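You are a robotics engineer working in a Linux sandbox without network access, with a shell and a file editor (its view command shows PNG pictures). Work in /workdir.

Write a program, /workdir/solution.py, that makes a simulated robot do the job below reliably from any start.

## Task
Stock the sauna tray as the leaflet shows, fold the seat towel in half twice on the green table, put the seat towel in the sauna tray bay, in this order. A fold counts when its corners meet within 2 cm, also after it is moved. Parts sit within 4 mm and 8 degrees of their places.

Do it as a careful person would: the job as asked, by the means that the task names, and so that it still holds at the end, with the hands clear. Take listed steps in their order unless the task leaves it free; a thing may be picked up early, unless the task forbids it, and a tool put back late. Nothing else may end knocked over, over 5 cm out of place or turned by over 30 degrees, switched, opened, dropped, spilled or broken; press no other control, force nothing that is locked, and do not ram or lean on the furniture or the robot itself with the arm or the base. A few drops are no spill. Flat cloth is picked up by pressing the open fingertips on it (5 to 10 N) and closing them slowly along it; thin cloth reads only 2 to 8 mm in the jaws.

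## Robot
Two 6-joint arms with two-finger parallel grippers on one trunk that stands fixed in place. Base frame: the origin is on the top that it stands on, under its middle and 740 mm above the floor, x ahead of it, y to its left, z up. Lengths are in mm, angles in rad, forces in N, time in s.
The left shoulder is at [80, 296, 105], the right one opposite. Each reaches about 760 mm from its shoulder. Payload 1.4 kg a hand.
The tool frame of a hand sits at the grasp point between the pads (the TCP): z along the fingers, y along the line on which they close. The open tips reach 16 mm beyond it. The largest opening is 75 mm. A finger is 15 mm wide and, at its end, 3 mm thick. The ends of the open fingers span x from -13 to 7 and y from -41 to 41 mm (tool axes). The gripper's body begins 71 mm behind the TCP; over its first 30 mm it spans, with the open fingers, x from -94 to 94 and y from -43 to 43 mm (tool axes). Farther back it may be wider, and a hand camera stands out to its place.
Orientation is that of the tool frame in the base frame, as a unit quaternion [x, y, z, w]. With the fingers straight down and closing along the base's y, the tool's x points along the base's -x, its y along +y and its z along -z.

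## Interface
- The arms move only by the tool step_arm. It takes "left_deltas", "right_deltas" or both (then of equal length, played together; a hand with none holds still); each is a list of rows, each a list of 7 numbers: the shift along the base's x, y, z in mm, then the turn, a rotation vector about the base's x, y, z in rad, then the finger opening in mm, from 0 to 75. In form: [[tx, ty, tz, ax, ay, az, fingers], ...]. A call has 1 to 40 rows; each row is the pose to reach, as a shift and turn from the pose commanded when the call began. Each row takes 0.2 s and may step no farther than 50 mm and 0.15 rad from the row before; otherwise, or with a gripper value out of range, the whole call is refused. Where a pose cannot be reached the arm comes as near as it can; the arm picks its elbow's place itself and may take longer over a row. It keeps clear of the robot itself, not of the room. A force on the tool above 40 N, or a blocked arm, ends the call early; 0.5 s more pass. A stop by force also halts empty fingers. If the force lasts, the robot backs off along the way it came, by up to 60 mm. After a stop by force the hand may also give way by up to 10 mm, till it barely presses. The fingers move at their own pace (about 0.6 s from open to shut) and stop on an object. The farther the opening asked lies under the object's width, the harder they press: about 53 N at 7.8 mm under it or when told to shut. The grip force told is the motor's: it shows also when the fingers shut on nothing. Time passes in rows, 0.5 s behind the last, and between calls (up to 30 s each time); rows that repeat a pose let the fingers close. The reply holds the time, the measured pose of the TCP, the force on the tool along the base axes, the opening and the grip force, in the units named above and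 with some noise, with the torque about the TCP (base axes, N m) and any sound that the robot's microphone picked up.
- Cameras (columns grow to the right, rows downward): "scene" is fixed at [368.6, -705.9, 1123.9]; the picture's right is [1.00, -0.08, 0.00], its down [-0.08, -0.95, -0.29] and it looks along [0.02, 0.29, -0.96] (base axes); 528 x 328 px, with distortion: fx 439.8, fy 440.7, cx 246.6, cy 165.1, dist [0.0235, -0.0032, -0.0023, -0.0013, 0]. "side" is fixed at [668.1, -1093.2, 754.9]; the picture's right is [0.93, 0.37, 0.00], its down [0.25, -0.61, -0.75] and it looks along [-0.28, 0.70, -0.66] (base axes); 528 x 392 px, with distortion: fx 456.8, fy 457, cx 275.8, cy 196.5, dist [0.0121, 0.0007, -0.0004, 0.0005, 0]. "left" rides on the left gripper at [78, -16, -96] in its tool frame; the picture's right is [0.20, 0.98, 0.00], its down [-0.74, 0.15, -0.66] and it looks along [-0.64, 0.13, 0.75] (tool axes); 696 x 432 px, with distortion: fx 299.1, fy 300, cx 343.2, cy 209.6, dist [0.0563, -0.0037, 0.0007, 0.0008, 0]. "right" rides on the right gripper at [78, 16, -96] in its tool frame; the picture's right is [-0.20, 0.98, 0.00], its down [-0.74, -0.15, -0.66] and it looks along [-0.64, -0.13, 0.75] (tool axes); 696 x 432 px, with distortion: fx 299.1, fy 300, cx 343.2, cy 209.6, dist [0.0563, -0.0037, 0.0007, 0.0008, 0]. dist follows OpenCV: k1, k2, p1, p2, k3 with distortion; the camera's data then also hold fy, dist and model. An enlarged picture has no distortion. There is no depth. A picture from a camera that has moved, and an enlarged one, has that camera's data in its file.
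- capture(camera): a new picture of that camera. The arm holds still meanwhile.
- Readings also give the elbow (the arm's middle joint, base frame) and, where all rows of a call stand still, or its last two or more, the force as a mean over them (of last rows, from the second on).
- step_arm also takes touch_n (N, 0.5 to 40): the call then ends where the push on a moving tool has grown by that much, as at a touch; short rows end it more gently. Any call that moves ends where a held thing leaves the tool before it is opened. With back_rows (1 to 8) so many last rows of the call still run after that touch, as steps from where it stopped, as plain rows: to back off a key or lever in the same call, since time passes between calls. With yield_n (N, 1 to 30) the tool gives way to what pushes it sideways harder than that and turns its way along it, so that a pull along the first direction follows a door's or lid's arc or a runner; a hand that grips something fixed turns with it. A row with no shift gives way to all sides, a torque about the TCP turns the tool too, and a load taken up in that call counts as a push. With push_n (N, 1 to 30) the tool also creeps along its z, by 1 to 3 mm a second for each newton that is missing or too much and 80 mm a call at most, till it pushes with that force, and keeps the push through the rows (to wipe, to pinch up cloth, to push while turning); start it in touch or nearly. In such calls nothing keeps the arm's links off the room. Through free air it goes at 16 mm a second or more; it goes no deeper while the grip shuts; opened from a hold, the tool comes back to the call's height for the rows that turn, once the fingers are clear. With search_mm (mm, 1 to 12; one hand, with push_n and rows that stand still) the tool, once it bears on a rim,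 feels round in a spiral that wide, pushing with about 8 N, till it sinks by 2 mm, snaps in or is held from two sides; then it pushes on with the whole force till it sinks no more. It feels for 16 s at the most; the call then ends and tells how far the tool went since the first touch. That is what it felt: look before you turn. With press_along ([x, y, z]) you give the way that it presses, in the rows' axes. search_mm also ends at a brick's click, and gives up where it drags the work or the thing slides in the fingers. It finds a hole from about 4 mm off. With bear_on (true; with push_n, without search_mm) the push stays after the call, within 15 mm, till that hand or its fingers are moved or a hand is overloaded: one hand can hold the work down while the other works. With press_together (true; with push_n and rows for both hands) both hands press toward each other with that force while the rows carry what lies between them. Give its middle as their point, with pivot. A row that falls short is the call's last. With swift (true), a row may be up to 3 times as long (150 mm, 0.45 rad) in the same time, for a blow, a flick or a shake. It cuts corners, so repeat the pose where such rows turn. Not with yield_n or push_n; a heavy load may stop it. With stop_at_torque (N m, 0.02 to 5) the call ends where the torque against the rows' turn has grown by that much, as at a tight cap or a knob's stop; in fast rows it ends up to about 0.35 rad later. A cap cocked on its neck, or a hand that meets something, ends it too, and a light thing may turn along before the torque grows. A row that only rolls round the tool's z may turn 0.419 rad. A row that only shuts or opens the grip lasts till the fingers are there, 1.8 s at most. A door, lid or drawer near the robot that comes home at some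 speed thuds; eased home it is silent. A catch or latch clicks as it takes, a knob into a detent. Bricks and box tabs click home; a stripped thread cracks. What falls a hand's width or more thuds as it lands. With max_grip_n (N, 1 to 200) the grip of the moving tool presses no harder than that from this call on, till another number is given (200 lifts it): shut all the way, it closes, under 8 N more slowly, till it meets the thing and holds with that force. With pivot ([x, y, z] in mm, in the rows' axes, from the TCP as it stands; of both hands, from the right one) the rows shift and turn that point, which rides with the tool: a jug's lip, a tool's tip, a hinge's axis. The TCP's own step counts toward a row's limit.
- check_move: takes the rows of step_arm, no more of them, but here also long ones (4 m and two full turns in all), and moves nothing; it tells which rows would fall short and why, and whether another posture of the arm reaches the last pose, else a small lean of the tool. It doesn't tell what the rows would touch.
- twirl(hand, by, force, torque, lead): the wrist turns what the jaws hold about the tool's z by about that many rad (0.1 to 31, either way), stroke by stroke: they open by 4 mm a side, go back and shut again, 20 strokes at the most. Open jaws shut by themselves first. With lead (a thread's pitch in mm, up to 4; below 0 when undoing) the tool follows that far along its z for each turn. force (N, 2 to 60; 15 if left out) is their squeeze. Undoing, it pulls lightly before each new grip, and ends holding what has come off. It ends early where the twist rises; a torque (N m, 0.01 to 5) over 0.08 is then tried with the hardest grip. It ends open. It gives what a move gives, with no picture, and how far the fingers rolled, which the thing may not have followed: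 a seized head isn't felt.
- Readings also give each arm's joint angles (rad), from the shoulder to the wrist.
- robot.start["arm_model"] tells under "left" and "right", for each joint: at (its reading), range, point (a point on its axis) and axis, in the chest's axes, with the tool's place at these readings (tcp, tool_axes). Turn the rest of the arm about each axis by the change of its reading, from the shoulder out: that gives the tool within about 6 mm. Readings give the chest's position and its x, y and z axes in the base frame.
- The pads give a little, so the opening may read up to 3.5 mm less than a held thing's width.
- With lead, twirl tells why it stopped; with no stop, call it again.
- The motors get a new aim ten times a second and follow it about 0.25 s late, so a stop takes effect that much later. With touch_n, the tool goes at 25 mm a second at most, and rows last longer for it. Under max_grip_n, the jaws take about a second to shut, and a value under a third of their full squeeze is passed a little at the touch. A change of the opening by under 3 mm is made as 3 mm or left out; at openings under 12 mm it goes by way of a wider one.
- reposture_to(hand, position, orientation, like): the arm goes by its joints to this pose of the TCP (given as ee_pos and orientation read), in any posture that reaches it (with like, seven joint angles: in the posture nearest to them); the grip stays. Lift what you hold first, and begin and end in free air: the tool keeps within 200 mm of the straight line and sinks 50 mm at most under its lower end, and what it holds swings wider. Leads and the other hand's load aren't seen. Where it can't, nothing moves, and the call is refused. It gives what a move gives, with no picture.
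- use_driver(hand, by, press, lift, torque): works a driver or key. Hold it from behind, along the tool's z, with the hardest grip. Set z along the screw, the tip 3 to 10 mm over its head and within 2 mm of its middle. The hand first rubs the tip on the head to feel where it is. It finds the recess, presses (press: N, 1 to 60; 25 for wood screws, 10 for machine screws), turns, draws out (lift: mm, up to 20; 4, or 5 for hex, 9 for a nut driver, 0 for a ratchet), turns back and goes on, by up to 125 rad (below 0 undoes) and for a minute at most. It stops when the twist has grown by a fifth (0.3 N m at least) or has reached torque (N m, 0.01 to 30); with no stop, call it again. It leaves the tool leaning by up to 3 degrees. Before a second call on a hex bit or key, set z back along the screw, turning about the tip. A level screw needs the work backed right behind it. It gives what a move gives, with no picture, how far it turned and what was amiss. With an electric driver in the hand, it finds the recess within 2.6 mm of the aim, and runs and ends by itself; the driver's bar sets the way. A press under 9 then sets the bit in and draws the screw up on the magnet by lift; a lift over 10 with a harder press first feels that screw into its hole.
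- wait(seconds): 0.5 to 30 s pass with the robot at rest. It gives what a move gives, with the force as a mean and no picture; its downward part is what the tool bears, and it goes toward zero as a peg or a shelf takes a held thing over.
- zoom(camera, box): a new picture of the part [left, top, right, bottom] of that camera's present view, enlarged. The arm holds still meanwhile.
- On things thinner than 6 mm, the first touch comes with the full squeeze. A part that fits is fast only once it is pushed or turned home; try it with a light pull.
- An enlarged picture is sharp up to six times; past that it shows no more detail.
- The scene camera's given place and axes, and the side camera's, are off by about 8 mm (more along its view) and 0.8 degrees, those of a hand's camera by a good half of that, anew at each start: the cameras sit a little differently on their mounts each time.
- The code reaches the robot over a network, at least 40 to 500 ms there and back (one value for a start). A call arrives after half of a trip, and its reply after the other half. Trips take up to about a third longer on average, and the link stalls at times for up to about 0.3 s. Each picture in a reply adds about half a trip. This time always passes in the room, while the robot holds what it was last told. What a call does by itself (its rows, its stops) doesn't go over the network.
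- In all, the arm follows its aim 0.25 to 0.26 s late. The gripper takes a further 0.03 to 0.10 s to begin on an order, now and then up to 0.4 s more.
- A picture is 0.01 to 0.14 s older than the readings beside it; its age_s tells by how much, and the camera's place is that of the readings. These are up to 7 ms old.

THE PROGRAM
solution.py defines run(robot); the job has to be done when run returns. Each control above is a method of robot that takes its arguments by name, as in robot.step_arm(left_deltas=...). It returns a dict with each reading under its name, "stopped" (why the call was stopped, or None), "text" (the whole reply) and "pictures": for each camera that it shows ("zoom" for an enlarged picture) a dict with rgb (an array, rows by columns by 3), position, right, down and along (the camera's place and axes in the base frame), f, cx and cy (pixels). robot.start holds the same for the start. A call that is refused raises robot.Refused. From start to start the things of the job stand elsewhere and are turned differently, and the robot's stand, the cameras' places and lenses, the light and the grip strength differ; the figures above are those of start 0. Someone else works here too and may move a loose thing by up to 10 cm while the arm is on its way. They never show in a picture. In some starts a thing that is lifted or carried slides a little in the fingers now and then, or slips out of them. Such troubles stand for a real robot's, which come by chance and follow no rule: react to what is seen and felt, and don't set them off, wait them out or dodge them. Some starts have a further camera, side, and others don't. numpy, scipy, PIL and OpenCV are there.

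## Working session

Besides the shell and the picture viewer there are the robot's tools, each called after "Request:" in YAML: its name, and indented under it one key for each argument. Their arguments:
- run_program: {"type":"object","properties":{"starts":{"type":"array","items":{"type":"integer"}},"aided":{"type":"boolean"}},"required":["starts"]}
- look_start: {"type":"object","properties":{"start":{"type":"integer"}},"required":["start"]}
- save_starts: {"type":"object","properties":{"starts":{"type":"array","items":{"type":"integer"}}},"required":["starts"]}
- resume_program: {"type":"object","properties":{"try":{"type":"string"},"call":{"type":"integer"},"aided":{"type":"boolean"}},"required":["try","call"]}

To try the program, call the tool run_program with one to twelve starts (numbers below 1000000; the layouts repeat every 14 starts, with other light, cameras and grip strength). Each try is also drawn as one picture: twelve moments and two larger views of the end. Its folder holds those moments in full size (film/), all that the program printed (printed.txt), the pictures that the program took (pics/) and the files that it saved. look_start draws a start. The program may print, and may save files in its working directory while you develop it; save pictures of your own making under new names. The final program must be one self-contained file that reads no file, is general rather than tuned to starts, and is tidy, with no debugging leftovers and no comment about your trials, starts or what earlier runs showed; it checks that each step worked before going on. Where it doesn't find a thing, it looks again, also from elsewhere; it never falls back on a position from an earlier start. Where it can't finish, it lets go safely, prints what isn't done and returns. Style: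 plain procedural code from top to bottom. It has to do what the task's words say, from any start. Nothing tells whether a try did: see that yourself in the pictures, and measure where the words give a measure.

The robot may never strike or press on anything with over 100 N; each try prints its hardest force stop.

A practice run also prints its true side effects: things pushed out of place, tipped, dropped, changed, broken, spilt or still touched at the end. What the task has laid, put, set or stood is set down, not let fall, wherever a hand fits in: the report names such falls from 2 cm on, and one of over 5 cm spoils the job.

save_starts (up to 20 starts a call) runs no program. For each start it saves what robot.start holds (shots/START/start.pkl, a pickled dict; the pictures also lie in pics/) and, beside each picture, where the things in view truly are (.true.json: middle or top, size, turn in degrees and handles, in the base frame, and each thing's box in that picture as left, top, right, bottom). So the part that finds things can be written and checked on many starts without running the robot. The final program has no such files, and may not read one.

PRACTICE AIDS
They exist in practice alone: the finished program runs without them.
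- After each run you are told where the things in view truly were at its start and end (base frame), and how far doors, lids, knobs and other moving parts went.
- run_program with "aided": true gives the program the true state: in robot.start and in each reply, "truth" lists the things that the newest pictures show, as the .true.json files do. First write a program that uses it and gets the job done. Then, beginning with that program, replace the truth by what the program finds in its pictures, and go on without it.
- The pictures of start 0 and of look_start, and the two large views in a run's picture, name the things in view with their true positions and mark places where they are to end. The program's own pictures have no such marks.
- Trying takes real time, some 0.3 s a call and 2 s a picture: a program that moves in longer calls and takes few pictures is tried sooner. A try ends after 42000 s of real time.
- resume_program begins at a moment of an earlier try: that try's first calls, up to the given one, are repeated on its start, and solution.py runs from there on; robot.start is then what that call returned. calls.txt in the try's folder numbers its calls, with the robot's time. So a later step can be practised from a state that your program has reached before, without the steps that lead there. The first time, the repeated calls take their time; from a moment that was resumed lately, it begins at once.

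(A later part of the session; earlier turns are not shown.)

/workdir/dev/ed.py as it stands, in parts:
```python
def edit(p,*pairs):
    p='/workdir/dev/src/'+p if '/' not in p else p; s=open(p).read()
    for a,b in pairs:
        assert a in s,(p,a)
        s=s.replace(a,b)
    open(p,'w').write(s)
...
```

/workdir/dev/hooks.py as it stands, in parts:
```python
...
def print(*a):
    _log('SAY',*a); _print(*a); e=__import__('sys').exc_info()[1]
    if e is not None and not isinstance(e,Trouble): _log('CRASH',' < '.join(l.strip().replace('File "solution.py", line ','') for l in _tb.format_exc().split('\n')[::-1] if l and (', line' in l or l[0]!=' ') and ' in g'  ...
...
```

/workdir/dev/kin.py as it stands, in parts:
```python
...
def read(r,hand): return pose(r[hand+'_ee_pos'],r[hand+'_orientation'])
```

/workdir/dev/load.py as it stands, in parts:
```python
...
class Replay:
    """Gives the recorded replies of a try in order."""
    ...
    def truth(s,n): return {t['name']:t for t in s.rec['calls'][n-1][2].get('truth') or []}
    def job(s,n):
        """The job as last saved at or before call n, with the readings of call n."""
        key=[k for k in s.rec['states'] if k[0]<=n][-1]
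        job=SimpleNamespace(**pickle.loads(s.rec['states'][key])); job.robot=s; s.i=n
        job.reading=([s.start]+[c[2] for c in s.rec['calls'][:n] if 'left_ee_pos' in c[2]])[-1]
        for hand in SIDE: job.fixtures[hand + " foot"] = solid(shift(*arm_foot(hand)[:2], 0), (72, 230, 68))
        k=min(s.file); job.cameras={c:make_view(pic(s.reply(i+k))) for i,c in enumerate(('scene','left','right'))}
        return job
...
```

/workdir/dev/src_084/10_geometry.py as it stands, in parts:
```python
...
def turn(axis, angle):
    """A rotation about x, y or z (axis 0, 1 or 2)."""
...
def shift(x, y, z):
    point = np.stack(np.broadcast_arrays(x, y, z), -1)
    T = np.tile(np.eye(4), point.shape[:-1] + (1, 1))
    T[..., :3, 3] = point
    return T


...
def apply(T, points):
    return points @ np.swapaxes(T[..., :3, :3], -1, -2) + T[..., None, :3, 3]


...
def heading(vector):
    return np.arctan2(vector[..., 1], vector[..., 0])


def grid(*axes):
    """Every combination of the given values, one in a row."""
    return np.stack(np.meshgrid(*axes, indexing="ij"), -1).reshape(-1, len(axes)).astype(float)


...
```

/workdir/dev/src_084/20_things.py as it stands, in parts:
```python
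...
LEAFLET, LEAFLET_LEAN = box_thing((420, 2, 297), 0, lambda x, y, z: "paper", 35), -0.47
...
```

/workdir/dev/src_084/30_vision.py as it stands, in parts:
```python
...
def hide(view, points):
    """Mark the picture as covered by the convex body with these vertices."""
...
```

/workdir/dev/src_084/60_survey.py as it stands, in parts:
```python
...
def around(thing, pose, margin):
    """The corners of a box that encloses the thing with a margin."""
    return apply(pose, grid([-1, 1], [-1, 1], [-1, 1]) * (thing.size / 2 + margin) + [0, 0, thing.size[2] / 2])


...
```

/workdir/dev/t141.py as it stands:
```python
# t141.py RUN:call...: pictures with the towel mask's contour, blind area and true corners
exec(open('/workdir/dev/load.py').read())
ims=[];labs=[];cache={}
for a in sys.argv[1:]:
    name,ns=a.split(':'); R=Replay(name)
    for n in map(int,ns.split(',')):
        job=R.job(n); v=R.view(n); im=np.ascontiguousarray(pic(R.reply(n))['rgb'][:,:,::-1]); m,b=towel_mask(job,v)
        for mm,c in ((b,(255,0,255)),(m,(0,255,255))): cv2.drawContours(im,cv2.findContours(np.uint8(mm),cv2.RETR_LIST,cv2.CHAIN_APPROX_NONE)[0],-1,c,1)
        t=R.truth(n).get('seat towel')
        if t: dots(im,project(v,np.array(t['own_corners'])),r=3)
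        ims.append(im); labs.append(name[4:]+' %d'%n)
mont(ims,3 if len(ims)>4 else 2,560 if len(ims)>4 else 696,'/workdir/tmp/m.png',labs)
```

View /workdir/tmp/m.png

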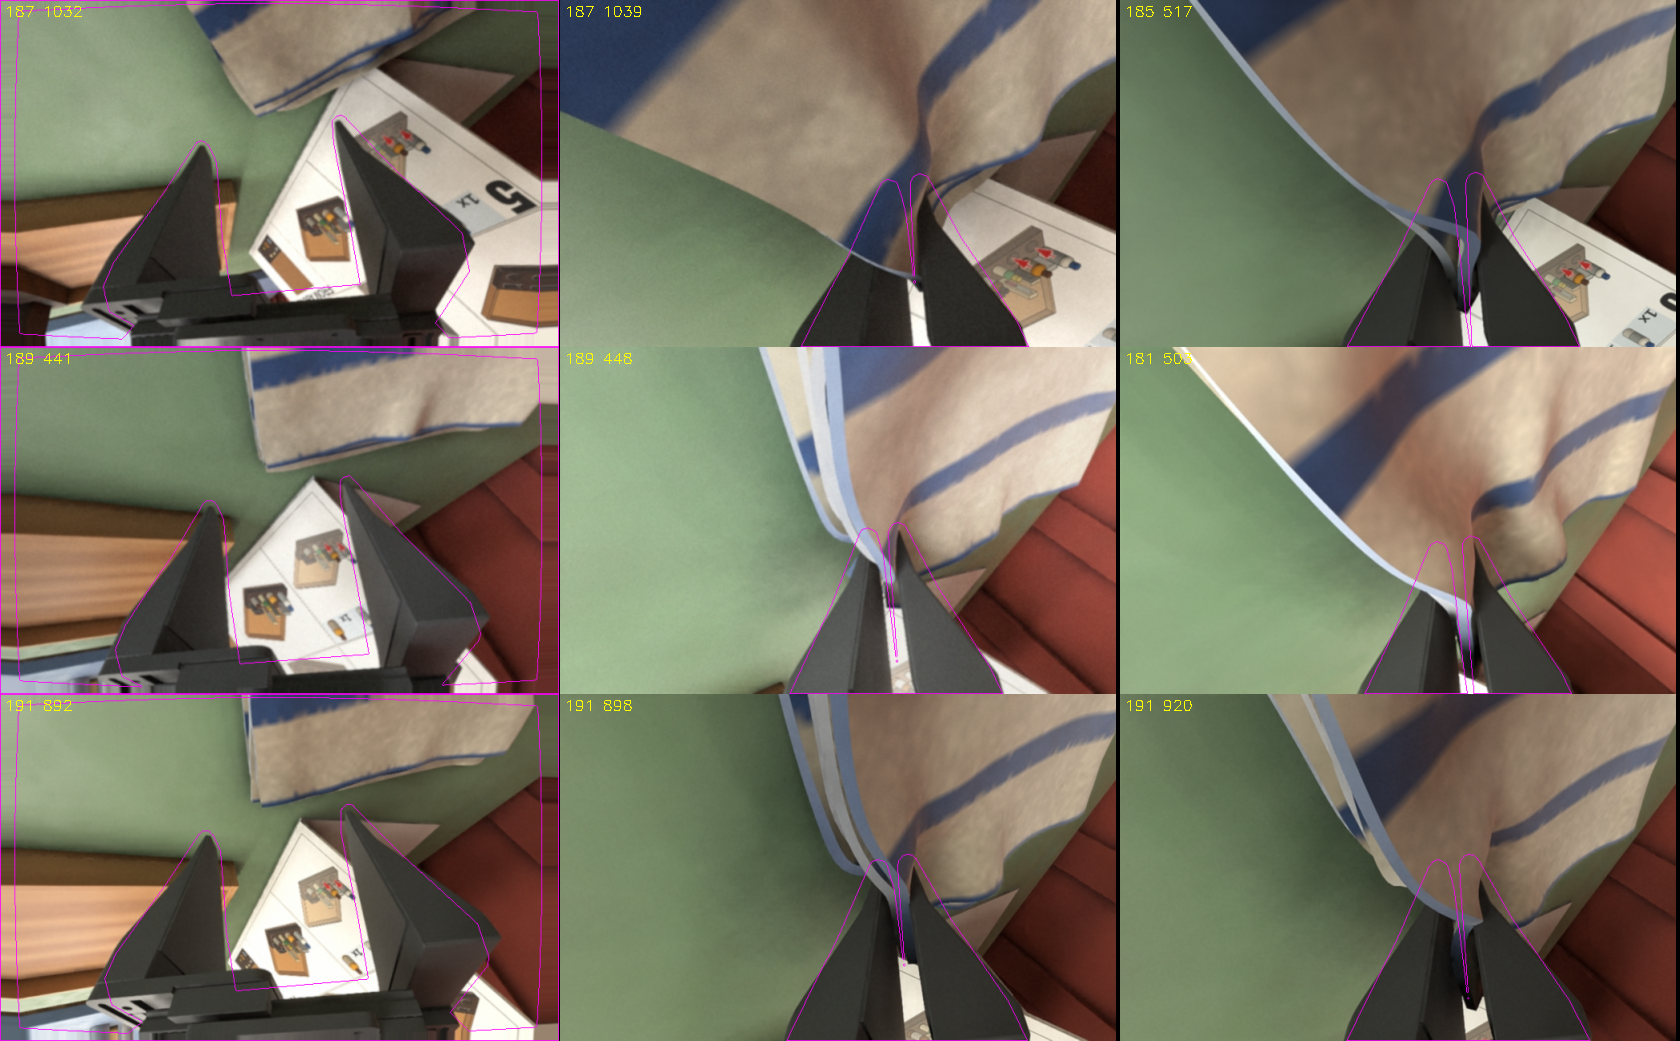

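```bash
cd /workdir && grep -n "def towel_mask" -B1 -A26 dev/src/60_survey.py; python dev/t141.py 084_start187:1032,1065 084_start189:434,441,474 084_start191:946; python - <<'EOF'
exec(open('/workdir/dev/load.py').read())
for name,n in (('187',1065),('189',474),('191',946)):
    R=Replay('084_start'+name); print(name,np.round(R.truth(n)['seat towel']['own_corners']).tolist(), R.job(n).bench[:2,3],heading(R.job(n).bench[:3,0]))
EOF
```

```text
209-
210:def towel_mask(job, view):
211-    """The pixels of the towel, the patch on the table that has the most beige and blue in it; and those where it could be hidden."""
212-    view, scale = hide_parts(job, view), view.lens[0, 0] / view.pose[2, 3]
213-    hide(view, around(TRAY, job.tray, 3))
214-    for thing in (job.fixtures["leaflet"], job.fixtures["trunk"]):
215-        hide(view, apply(inv(thing.inverse), grid([-1, 1], [-1, 1], [-1, 1]) * (thing.half + 5)))
216-    for hand in SIDE:
217-        hide(view, arm_foot(hand) * [1, 1, 0] + grid([-42, 42], [-108, 108], [0, 12]))
218-    ground = unproject(view, np.dstack(np.meshgrid(*map(np.arange, view.size)))[::4, ::4], 0)
219-    usable = (cv2.resize(np.float32(on_table(job, ground)), view.hidden.shape[::-1]) > 0) & (view.hidden == 0)
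220-    labels = patches(cloth_pixels(view, usable, scale), 2 * int(1.5 * scale) + 3)
221-    red, blue, light = view.colour[labels > 0].T
222-    beige = np.bincount(labels[labels > 0], (abs(red - blue - 0.22) < 0.2) | (light > 0.45), 1)
223-    stripes = np.bincount(labels[labels > 0], np.clip((blue - red) / 0.3, 0, 1) * ((light < 0.3) | (blue - red > 0.25)), 1)
224-    likely = np.flatnonzero(beige * stripes > (20 * scale) ** 4)
225-    if len(likely) == 0:
226-        raise Trouble("the towel is not to be seen")
227-    disc = cv2.getStructuringElement(cv2.MORPH_ELLIPSE, (2 * int(12 * scale) + 1,) * 2)
228-    adjoining = labels[cv2.distanceTransform(np.uint8(labels != (beige * stripes).argmax()), cv2.DIST_L2, 3) < 10 * scale]
229-    cloth = cv2.morphologyEx(np.uint8(np.isin(labels, np.intersect1d(likely, adjoining))), cv2.MORPH_CLOSE, disc)
230-    return cv2.fillPoly(cloth, cv2.findContours(cloth, cv2.RETR_EXTERNAL, cv2.CHAIN_APPROX_NONE)[0], 1), np.uint8(~usable)
231-
232-
233-def view_towel(job):
234-    """The scene camera's view, enlarged on the towel."""
235-    view = look(job, "scene")
236-    points = unproject(view, np.argwhere(towel_mask(job, view)[0])[:, ::-1], 0)
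187 [[488.0, -55.0, 10.0], [484.0, -48.0, 3.0], [457.0, -49.0, 3.0], [479.0, -72.0, 27.0]] [136. -80.] -0.34999999999999987
189 [[470.0, -29.0, 23.0], [466.0, -20.0, 4.0], [474.0, -30.0, 6.0], [475.0, -44.0, 24.0]] [ 144. -112.] -0.34999999999999987
191 [[493.0, -35.0, 19.0], [486.0, -31.0, 4.0], [490.0, -52.0, 8.0], [493.0, -43.0, 30.0]] [136. -96.] -0.3999999999999999Traceback (most recent call last):
  File "/workdir/dev/t141.py", line 7, in <module>
    job=R.job(n); v=R.view(n); im=np.ascontiguousarray(pic(R.reply(n))['rgb'][:,:,::-1]); m,b=towel_mask(job,v)
                    ~~~~~~^^^
  File "<string>", line 51, in view
KeyError: 1065
```

View /workdir/tmp/m.png

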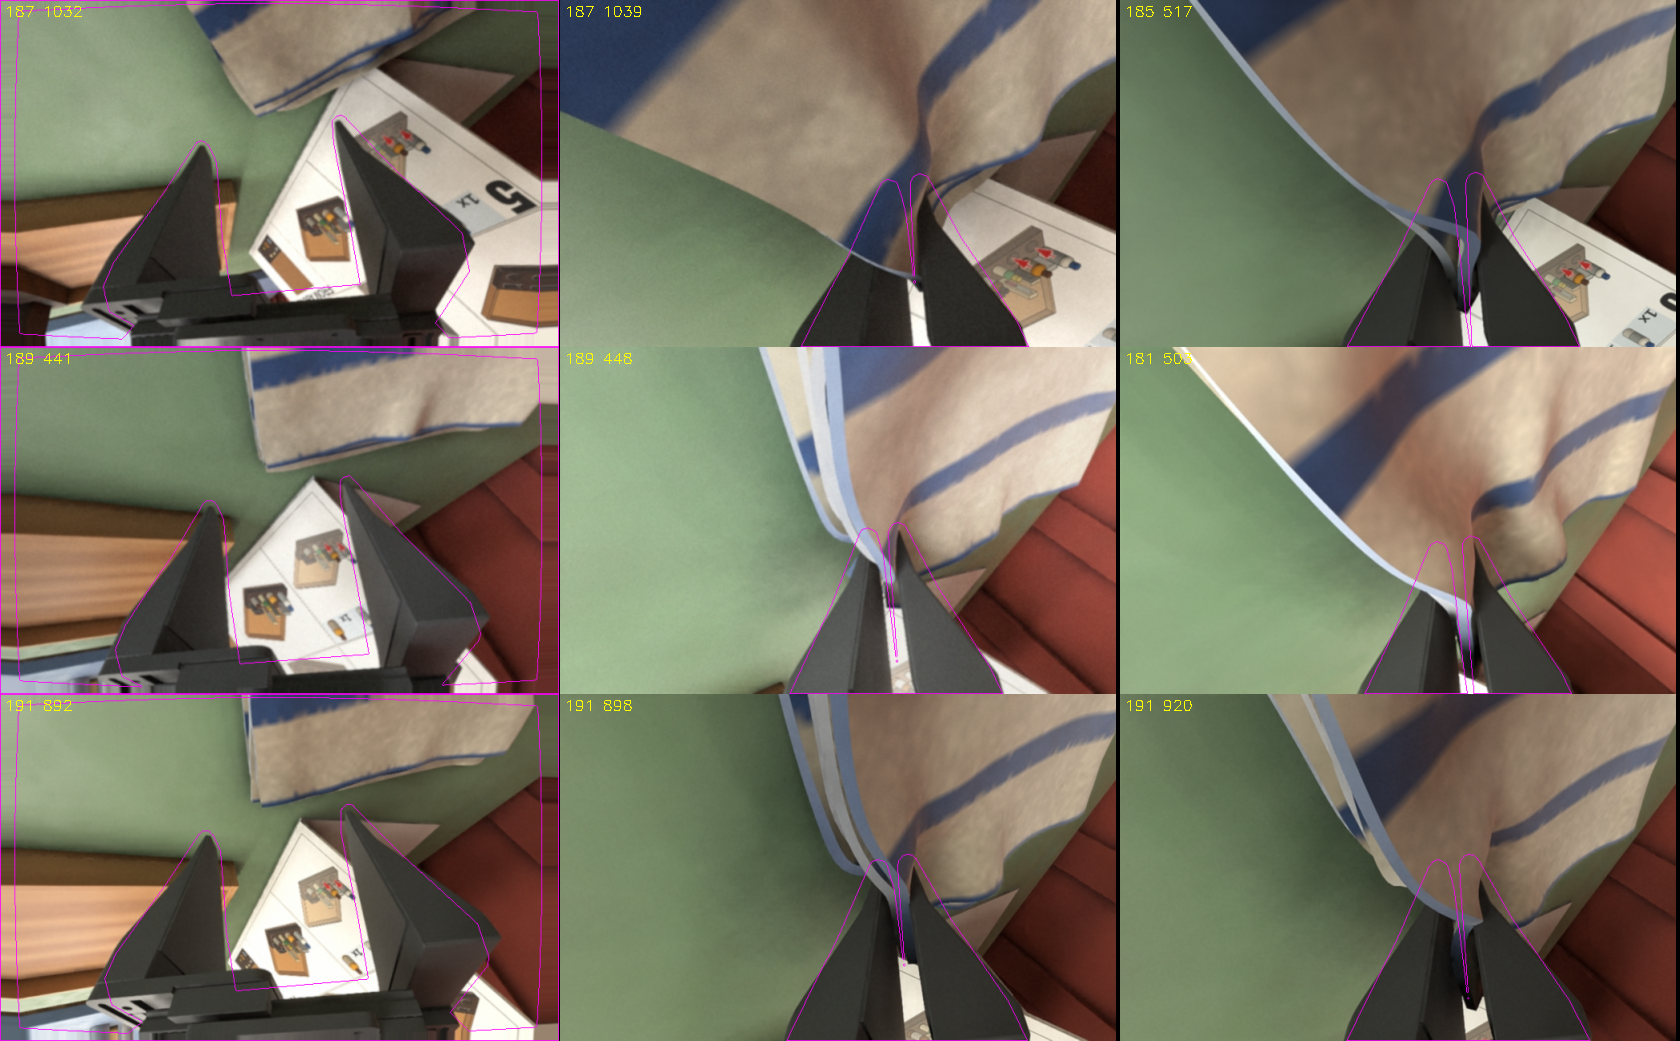

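```bash
cd /workdir && python dev/t141.py 084_start187:1032,1024 084_start189:434,441; grep -n "leaflet" dev/src/*.py | cut -c1-220; grep -n "LEAFLET" dev/src/20_things.py | cut -c1-200
```

```text
dev/src/20_things.py:93:# The parts in the order of the leaflet's steps, each with its pocket in the tray's frame.
dev/src/60_survey.py:91:def find_leaflet(job, view):
dev/src/60_survey.py:100:        raise Trouble("the leaflet is not to be seen")
dev/src/60_survey.py:101:    job.leaflet = found.pose
dev/src/60_survey.py:102:    job.fixtures["leaflet"] = solid(found.pose @ shift(0, 40, -30), LEAFLET.size + [0, 80, 30])
dev/src/60_survey.py:179:            hide(view, around(LEAFLET, job.leaflet, 5))
dev/src/60_survey.py:214:    for thing in (job.fixtures["leaflet"], job.fixtures["trunk"]):
dev/src/60_survey.py:357:    job.tray, job.leaflet, job.scene_pose = change @ [job.tray, job.leaflet, job.scene_pose]
dev/src/60_survey.py:361:        if name in ("wall", "leaflet", "towel"):
dev/src/60_survey.py:374:    find_leaflet(job, view)
138:LEAFLET, LEAFLET_LEAN = box_thing((420, 2, 297), 0, lambda x, y, z: "paper", 35), -0.47
```

View /workdir/tmp/m.png

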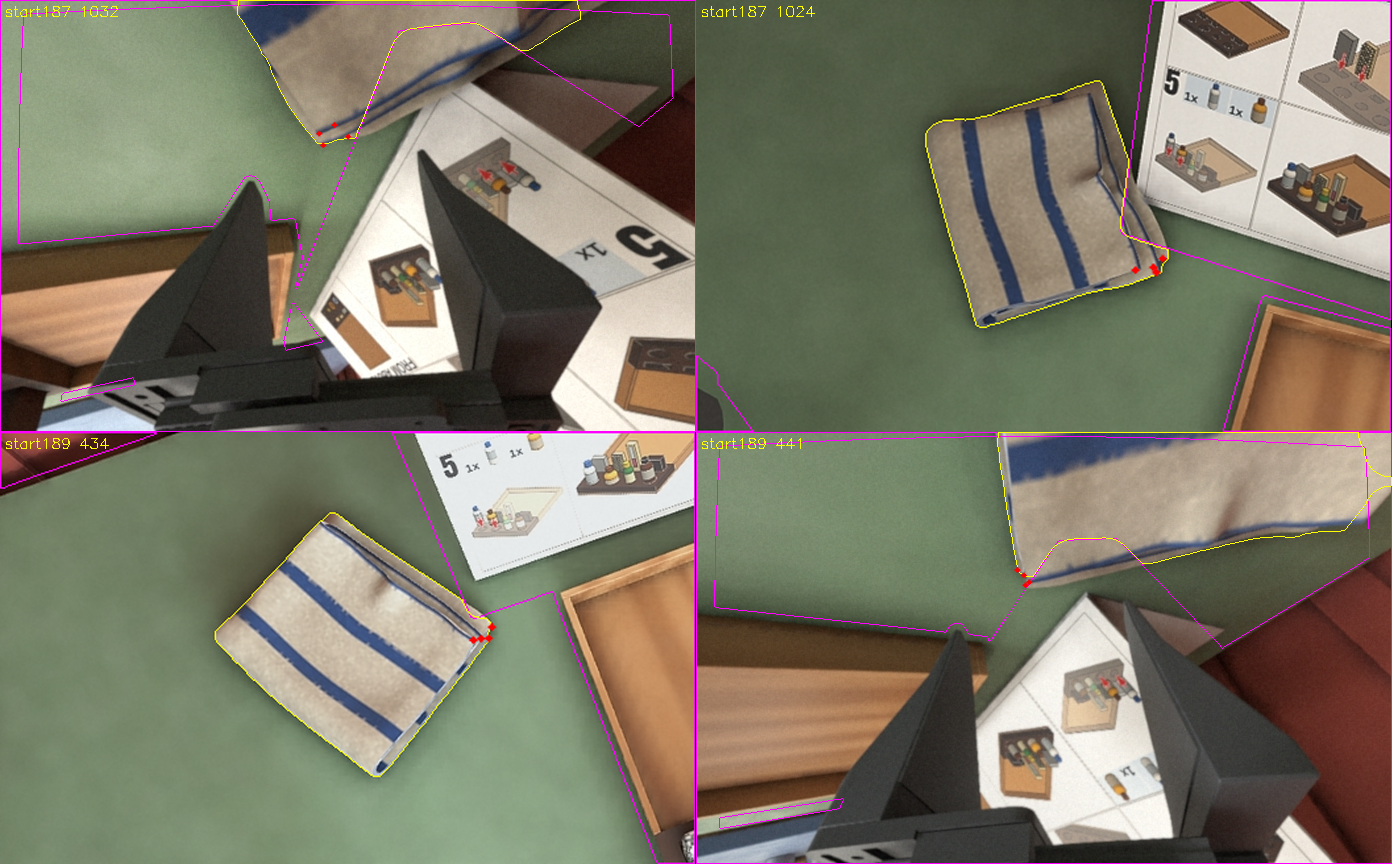

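```bash
cd /workdir && sed -n 1,135p dev/src/60_survey.py; python - <<'EOF'
exec(open('/workdir/dev/load.py').read())
for d in sorted(glob.glob('/workdir/runs/08[2-4]_*/rec.pkl')):
    name=d.split('/')[3]; R=Replay(name); L=[l for l in open(R.folder+'/log.txt') if 'PREPARE_DESK' in l]
    if not L: continue
    n=int(L[0].split()[0])+50; job=R.job(n)
    t=[R.truth(k).get('leaflet') for k in range(1,n)]; t=[x for x in t if x]
    if not t: continue
    T=shift(*t[-1]['centre'][:2],0)@turn(2,np.radians(t[-1]['yaw']))@shift(0,-96.5,0)
    print(name,apply(inv(T)@job.leaflet,np.array([[-210,0,0],[210,0,0],[-210,0,297.]])).round().tolist(),t[0]['centre'],t[-1]['centre'])
EOF
```

```text
# ---------------------------------------------------------------- finding things

PARKED = {"right": np.array([-2.3, -0.2, 1.4, 1.0, 1.57, 0.0]), "left": np.array([0.75, -0.85, 1.8, 1.3, 1.57, 0.0])}
HEADINGS = np.arange(24) * np.pi / 12


def level(pose):
    """The pose set upright on the table."""
    return shift(pose[0, 3], pose[1, 3], 0) @ turn(2, heading(pose[:3, 0]))


def middle_of(thing, pose):
    return apply(pose, np.array([[0, 0, thing.size[2] / 2]]))[..., 0, :]


def around(thing, pose, margin):
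    """The corners of a box that encloses the thing with a margin."""
    return apply(pose, grid([-1, 1], [-1, 1], [-1, 1]) * (thing.size / 2 + margin) + [0, 0, thing.size[2] / 2])


def resting_doubt(thing, pose, sideways, yaw):
    return doubt_about(pose, shift(*middle_of(thing, pose)), (sideways, sideways, 0.8), (0.006, 0.006, yaw))


def distinct(thing, poses, scores, spacing, count):
    """The best few of the poses that differ from one another by the spacing or more."""
    poses, chosen = poses[np.argsort(-scores)], []
    while len(poses) and len(chosen) < count:
        chosen.append(poses[0])
        poses = poses[norm(around(thing, poses, 0) - around(thing, poses[0], 0), axis=2).max(1) > spacing]
    return chosen


def merit(found):
    return found.colour + found.share


def hide_parts(job, view, behind=None):
    """Mask the known parts, or only those that stand nearer to the camera than the given pose."""
    covered = SimpleNamespace(**vars(view))
    covered.hidden = view.hidden.copy()
    for name, pose in job.poses.items():
        if behind is None or norm((pose - view.pose)[:2, 3]) < norm((behind - view.pose)[:2, 3]) - 1:
            for piece in PARTS[name].pieces:
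                hide(covered, apply(pose, piece))
    return covered


def find_tray(job):
    """The tray's pose as the scene camera sees it."""
    view = look(job, "scene")
    centre = unproject(view, cv2.minMaxLoc(cv2.GaussianBlur(likeness(view, "tray"), (0, 0), 20))[3], 0)
    x, y, yaw = grid(np.arange(-75, 76, 15), np.arange(-75, 76, 15), HEADINGS).T
    poses = shift(centre[0] + x, centre[1] + y, 0) @ turn(2, yaw)
    pose = poses[colour_scores(view, TRAY, poses, 3).argmax()]
    view = hide_parts(job, look(job, "scene", around(TRAY, pose, 40)))
    found = locate(view, TRAY, pose, doubt_about(pose, view.pose, 6, 0.012) + resting_doubt(TRAY, pose, 12, 0.08))
    if found.share < 0.55:
        raise Trouble("the tray is not to be seen")
    return found.pose


def note_room(job, view):
    """Add what the view shows of the table's top and of the wall at its edge."""
    green = cv2.morphologyEx(np.uint8((likeness(view, "table") > 0.6) & (view.hidden == 0)), cv2.MORPH_OPEN, np.ones((7, 7)))
    wall = cv2.morphologyEx(np.uint8(likeness(view, "wall") > 0.7) & np.uint8(view.colour[..., 0] > 0.68), cv2.MORPH_OPEN, np.ones((3, 3)))
    pixels = np.argwhere(green - cv2.erode(green, None))[:, ::-1]
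    points = unproject(view, pixels, 0)[:, :2]
    close = (norm(points, axis=1) < 1300) & (norm(points - view.pose[:2, 3], axis=1) < 2.5 * view.pose[2, 3])
    walled = cv2.dilate(wall, np.ones((15, 15)))[pixels[:, 1], pixels[:, 0]] > 0
    job.table = cv2.convexHull(np.vstack([job.table, points[close]]).astype(np.float32))[:, 0]
    job.wall_foot = np.vstack([job.wall_foot, points[close & walled & (norm(points, axis=1) < 850)]])
    if len(job.wall_foot) > 30:
        foot = np.unique(np.round(job.wall_foot / 5), axis=0) * 5
        a, b = foot[np.random.default_rng(0).integers(len(foot), size=(2, 200))]
        across = unit(b - a + 0.1)[:, ::-1] * [1, -1]
        near = abs(foot @ across.T - (a * across).sum(1)) < 10
        dx, dy, x, y = cv2.fitLine(np.float32(foot[near[:, near.sum(0).argmax()]]), cv2.DIST_L2, 0, 0.01, 0.01)[:, 0]
        along = np.array([dx, dy]) * np.sign(dx * y - dy * x)
        job.fixtures["wall"] = solid(shift(x, y, -100) @ turn(2, heading(along)) @ shift(0, 200, 0), (4000, 400, 2000))


def on_table(job, points):
    """How far inside the table's known top the points lie."""
    outward = unit(np.roll(job.table, -1, 0) - job.table)[:, ::-1] * [1, -1]
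    return ((job.table * outward).sum(1) - points[..., :2] @ outward.T).min(-1)


def find_leaflet(job, view):
    x, y, yaw = grid(np.arange(-200, 1100, 30), np.arange(-900, 900, 30), HEADINGS).T
    poses = shift(x, y, 0) @ turn(2, yaw) @ turn(0, LEAFLET_LEAN)
    white = sample(cv2.blur(likeness(view, "paper"), (25, 25)), project(view, middle_of(LEAFLET, poses))[:, None])[:, 0]
    facing = (unit(poses[:, :2, 3] - job.tray[:2, 3]) * unit(poses[:, :2, 1])).sum(1)
    poses = poses[(white > 0.3) & (on_table(job, middle_of(LEAFLET, poses)) > 0) & (facing > 0.3)]
    found = max((locate(view, LEAFLET, pose, resting_doubt(LEAFLET, pose, 15, 0.1))
                 for pose in distinct(LEAFLET, poses, colour_scores(view, LEAFLET, poses, 2), 60, 4)), key=merit, default=None)
    if not found or found.colour < 0.3:
        raise Trouble("the leaflet is not to be seen")
    job.leaflet = found.pose
    job.fixtures["leaflet"] = solid(found.pose @ shift(0, 40, -30), LEAFLET.size + [0, 80, 30])


def stances(part):
    """The ways in which a part can stand or lie with its middle over the origin."""
    lying = [turn(0, np.pi / 2) @ turn(2, k * np.pi / 2) for k in range(1 if part.round else 4 // len(part.turns))]
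    poses = [turn(2, HEADINGS[:24 // len(part.turns)])]
    for T in lying:
        poses.append(shift(0, 0, abs(T[2, :3]) @ part.size / 2) @ turn(2, HEADINGS) @ T @ shift(0, 0, -part.size[2] / 2))
    return np.vstack(poses)


def candidates(job, view, name, places):
    """Likely poses of a part at some of these places, and their scores; upright ones on open table are favoured."""
    part = PARTS[name]
    places = np.c_[places[:, :2], ground(job, places)]
    others = [part_solid(other, pose) for other, pose in job.poses.items() if other != name] + list(job.fixtures.values())
    places = places[distance(np.c_[places + [0, 0, 9], np.zeros(len(places))][:, None], others) > 8]
    alike = np.max([likeness(view, list(COLOURS)[int(i)]) for i in set(part.skin[:, 7])], 0) * (1 - view.hidden)
    poses = (shift(*places.T)[:, None] @ stances(part)).reshape(-1, 4, 4)
    poses = poses[sample(cv2.blur(alike, (3, 3)), project(view, middle_of(part, poses))[:, None])[:, 0] > 0.4]
    poses = poses[np.argsort(-colour_scores(view, part, poses, 8))[:1200]]
    openness = cv2.blur(np.float32(view.bare | view.bay), (int(min(130 * view.scale, 200)),) * 2)
    favour = 0.3 * sample(openness, project(view, middle_of(part, poses))[:, None])[:, 0] + 0.05 * (poses[:, 2, 2] > 0.5)
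    return poses, colour_scores(view, part, poses) + favour


def places_round(point, reach, step):
    offsets = np.arange(-reach, reach + 1, step)
    return grid(point[0] + offsets, point[1] + offsets, [0])


def find_near(job, view, name, point, reach):
    """The best sighting of a part, in any of its stances, within reach of a point, or None."""
082_start166 [[-209.0, 4.0, -0.0], [211.0, 6.0, 0.0], [-210.0, 138.0, 265.0]] [726.0, -233.0, 133.0] [726.0, -233.0, 133.0]
082_start167 [[-204.0, 18.0, 0.0], [216.0, 11.0, 1.0], [-202.0, 153.0, 265.0]] [808.0, -333.0, 133.0] [808.0, -333.0, 133.0]
082_start171 [[-206.0, 19.0, -0.0], [214.0, 19.0, 0.0], [-206.0, 153.0, 264.0]] [731.0, -260.0, 133.0] [731.0, -260.0, 133.0]
082_start172 [[-207.0, 4.0, -0.0], [213.0, 2.0, 0.0], [-206.0, 139.0, 265.0]] [789.0, -281.0, 133.0] [789.0, -281.0, 133.0]
082_start173 [[-201.0, 8.0, 0.0], [219.0, -3.0, -0.0], [-197.0, 143.0, 265.0]] [696.0, -217.0, 133.0] [696.0, -217.0, 133.0]
082_start175 [[-212.0, 20.0, 0.0], [208.0, 20.0, 0.0], [-212.0, 155.0, 265.0]] [726.0, -277.0, 133.0] [726.0, -277.0, 133.0]
082_start177 [[-203.0, 22.0, -0.0], [217.0, 17.0, 0.0], [-201.0, 156.0, 265.0]] [726.0, -247.0, 133.0] [726.0, -247.0, 133.0]
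083_start174 [[-209.0, 5.0, -0.0], [211.0, 5.0, 0.0], [-209.0, 140.0, 265.0]] [778.0, -270.0, 133.0] [778.0, -270.0, 133.0]
083_start176 [[-207.0, 6.0, 1.0], [213.0, 1.0, -0.0], [-205.0, 141.0, 265.0]] [717.0, -275.0, 133.0] [717.0, -275.0, 133.0]
083_start178 [[-209.0, 10.0, -0.0], [211.0, 5.0, 0.0], [-207.0, 145.0, 265.0]] [807.0, -300.0, 133.0] [807.0, -300.0, 133.0]
083_start179 [[-197.0, 8.0, -0.0], [223.0, 11.0, 0.0], [-199.0, 142.0, 265.0]] [717.0, -268.0, 133.0] [722.0, -264.0, 133.0]
083_start183 [[-208.0, 5.0, -0.0], [212.0, 5.0, 0.0], [-208.0, 140.0, 265.0]] [750.0, -287.0, 133.0] [750.0, -287.0, 133.0]
083_start184 [[-204.0, 13.0, 0.0], [216.0, 14.0, 0.0], [-204.0, 149.0, 265.0]] [753.0, -277.0, 133.0] [755.0, -275.0, 133.0]
084_start181 [[-207.0, 24.0, -0.0], [213.0, 11.0, 1.0], [-203.0, 159.0, 264.0]] [808.0, -333.0, 133.0] [808.0, -333.0, 133.0]
084_start185 [[-217.0, 22.0, -0.0], [203.0, 23.0, 1.0], [-217.0, 157.0, 265.0]] [731.0, -260.0, 133.0] [731.0, -260.0, 133.0]
084_start186 [[-208.0, 8.0, 1.0], [212.0, 11.0, -0.0], [-208.0, 143.0, 265.0]] [789.0, -281.0, 133.0] [789.0, -281.0, 133.0]
084_start187 [[-207.0, 8.0, 0.0], [213.0, 3.0, 0.0], [-205.0, 142.0, 265.0]] [696.0, -217.0, 133.0] [696.0, -217.0, 133.0]
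084_start189 [[-210.0, 7.0, -0.0], [210.0, 6.0, 0.0], [-210.0, 142.0, 265.0]] [726.0, -277.0, 133.0] [726.0, -277.0, 133.0]
084_start191 [[-204.0, 25.0, -0.0], [216.0, 17.0, 0.0], [-202.0, 159.0, 264.0]] [726.0, -247.0, 133.0] [726.0, -247.0, 133.0]
```

```bash
cd /workdir/dev && python - <<'EOF'
from ed import *
edit('60_survey.py',
('''    for thing in (job.fixtures["leaflet"], job.fixtures["trunk"]):
        hide(view, apply(inv(thing.inverse), grid([-1, 1], [-1, 1], [-1, 1]) * (thing.half + 5)))
''','''    hide(view, np.vstack([around(LEAFLET, job.leaflet, 9) * [1, 1, upright] for upright in (0, 1)]))
    hide(view, grid([-65, 65], [-65, 65], [0, 115]))
'''))
EOF
cd ..; grep -n "def solid" -A6 dev/src/*.py; python dev/t141.py 084_start187:1032 084_start189:441 084_start191:892,885 084_start185:511 083_start179:596
```

```text
dev/src/50_planning.py:9:def solid(pose, size, radius=0.0):
dev/src/50_planning.py-10-    """A box with rounded upright edges that stands on the pose."""
dev/src/50_planning.py-11-    return SimpleNamespace(inverse=inv(pose @ shift(0, 0, size[2] / 2)).astype(np.float32),
dev/src/50_planning.py-12-                           half=np.float32(size) / 2, radius=np.float32(radius))
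dev/src/50_planning.py-13-
dev/src/50_planning.py-14-
dev/src/50_planning.py-15-def part_solid(name, pose):
--
dev/src/50_planning.py:40:def solids_but(job, *names):
dev/src/50_planning.py-41-    """The room, the tray, the towel and the parts, without the named ones. A lost part may be in its pocket."""
dev/src/50_planning.py-42-    lying = [name for name in PARTS if not job.load or name != job.load.name]
dev/src/50_planning.py-43-    things = {name: part_solid(name, job.poses.get(name, pocket_pose(job, name))) for name in lying}
dev/src/50_planning.py-44-    things.update(job.fixtures, towel=job.towel)
dev/src/50_planning.py-45-    return [thing for name, thing in things.items() if thing and name not in names] + tray_solids(job)
dev/src/50_planning.py-46-
```

View /workdir/tmp/m.png

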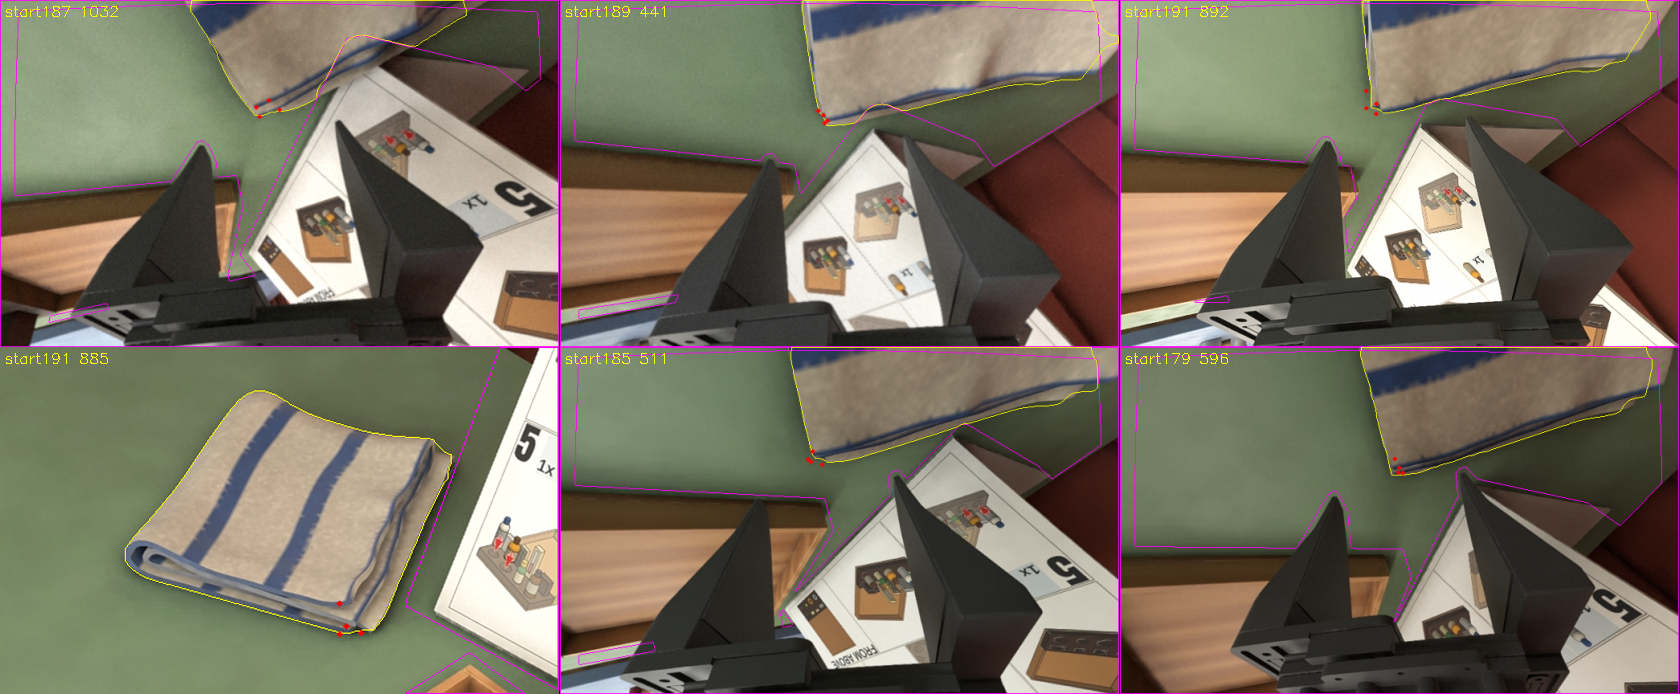

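```bash
cd /workdir && cat dev/lay.py | head -30; awk '$1>=305 && $1<=370' runs/084_start187/log.txt | grep -vE "step" | cut -c1-150
```

```text
# lay.py count RUN...: the towel from above before each choice, in the base frame, with true corners (numbered) and chosen pinches
exec(open('/workdir/dev/load.py').read())
ims=[];labs=[]; N=int(sys.argv[1])
def top(v,o=(540,330),s=0.55):
    M=v.lens@(inv(v.pose)@np.array([[0,-1/s,0,o[0]],[-1/s,0,0,o[1]],[0,0,-1,6],[0,0,0,1]]))[:3,[0,1,3]]
    return cv2.warpPerspective(v.im,M,(int(700*s),int(520*s)),flags=cv2.WARP_INVERSE_MAP|cv2.INTER_LINEAR),lambda p:(int((o[1]-p[1])*s),int((o[0]-p[0])*s))
for name in sys.argv[2:]:
    name,_,skip=name.partition(':'); R=Replay(name); log=open(R.folder+'/log.txt').read().split('\n'); rows=[]
    for i,l in enumerate(log):
        w=l.split()
        if ' outline s' in l: n=int(w[3][1:])
        if 'CHOSE' in l: rows.append([n,eval(l.split('CHOSE')[1]),''])
        if 'FIRST_FOLD' in l: rows.append([n,{},'F1'])
        if 'STRETCH ' in l and rows: rows[-1][2]+=' '+w[-1]
    rows=rows[int(skip or 0):][:N]
    for n,ch,lab in rows:
        v=R.view(n); v.im=np.ascontiguousarray(pic(R.reply(n))['rgb'][:,:,::-1]); im,px=top(v)
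        for k,c in enumerate(R.truth(n).get('seat towel',{}).get('own_corners',[])): cv2.circle(im,px(c),2,(0,0,255),-1); cv2.putText(im,str(k),px(c),0,0.5,(0,0,255),2)
        for h,p in ch.items(): cv2.circle(im,px([float(x) for x in p.split()]),9,(255,255,0) if h=='left' else (0,255,255),2)
        ims.append(im); labs.append('%s %d%s'%(name[9:],n,lab))
    for _ in range(N-len(rows)): ims.append(0*ims[-1]); labs.append('')
mont(ims,N,1700//N if N>4 else 385,'/workdir/tmp/m.png',labs)
305 t535  outline s300 r303 386 TRUE 229 -116 3 | 138 -130 7 | 237 -246 4 | 341 -3 3 open 0.28
305 t535  corner 144 -126 BLUNT 120 runs [66 70] true#1 err 6.3 3.9 -2.0
305 t535  corner 244 -245 square 95 runs [ 52 114] true#2 err 6.8 0.7 1.0
305 t535  corner 341 1 square 78 runs [106  78] true#3 err -0.4 3.9 2.0
305 t535  corner 244 -245 square 95 runs [ 52 114] true#2 err 6.8 0.7 1.0
305 t535  corner 144 -126 BLUNT 120 runs [66 70] true#1 err 6.3 3.9 -2.0
305 t535 CHOSE {'left': '341 1', 'right': '244 -245'}
305 t535 TAKE_TIP left
308 t540  outline l308 282 TRUE 229 -116 3 | 138 -130 7 | 237 -246 4 | 341 -3 3 open 0.28
308 t540 CLOSER
308 t540  corner 342 -2 BLUNT 62 runs [64 60] true#3 err 0.8 0.7 2.0
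315 t554 PLEAT left 0.2
315 t554 PINCH
322 t564 PINCHED left 3.9 -3.1 1.1 -1.7 yaw -3 lean 9
323 t564 TOOK left [3] -9 0 13 gap 3.9
323 t564 TAKE_TIP right
327 t572  outline r327 360 TRUE 229 -116 3 | 138 -130 7 | 237 -246 4 | 344 -31 4 open 0.28
327 t572 CLOSER
327 t572  corner 238 -247 square 92 runs [50 74] true#2 err 1.3 -0.6 1.0
334 t586 PLEAT right 3.3
334 t586 PINCH
342 t598 PINCHED right 3.4 1.0 3.4 0.9 yaw -26 lean 14
343 t598 TOOK right [2] -1 0 10 gap 3.4
343 t598 LAY_OUT
346 t610 STRETCH
352 t620 STRETCH 309
355 t624  outline l354 r355 1299 TRUE 301 -68 3 | 428 -151 94 | 452 -213 280 | 390 73 281 open 0.23
357 t629 GRIP right [2] -5 2 8 gap 2.2
357 t629 LET_DOWN
364 t643  outline s364 467 TRUE 311 -84 3 | 451 -124 8 | 468 -218 36 | 423 97 16 open 0.29
364 t643  corner 356 108 square 80 runs [ 90 116] true#3 err -66.9 10.8 -11.0
364 t643  corner 391 -208 BLUNT 67 runs [76 52] true#2 err -76.8 9.6 -31.0
369 t660  outline s364 r367 469 TRUE 311 -84 3 | 451 -124 8 | 468 -218 36 | 423 97 16 open 0.29
369 t660  corner 357 105 square 82 runs [ 84 118] true#3 err -66.4 8.5 -11.0
369 t660  corner 390 -208 BLUNT 63 runs [74 52] true#2 err -77.6 10.2 -31.0
369 t660  corner 316 -83 square 95 runs [140 116] true#0 err 4.6 0.7 2.0
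369 t660  corner 357 105 square 82 runs [ 84 118] true#3 err -66.4 8.5 -11.0
369 t660  corner 446 106 square 108 runs [204  90] true#3 err 22.5 8.7 -11.0
369 t660  corner 390 -208 BLUNT 63 runs [74 52] true#2 err -77.6 10.2 -31.0
369 t660  corner 450 -219 BLUNT 146 runs [12 58] true#2 err -18.3 -1.0 -31.0
369 t660 CHOSE {'left': '357 105', 'right': '316 -83'}
369 t660 TAKE_TIP left
```

```bash
cd /workdir && python dev/lay.py 5 084_start187 084_start187:5 084_start189:2 084_start189:7 && cp tmp/m.png tmp/m1.png && python dev/t141.py 084_start187:303,354,355 084_start189:344,345 084_start191:789
```

```text
(no output)
```

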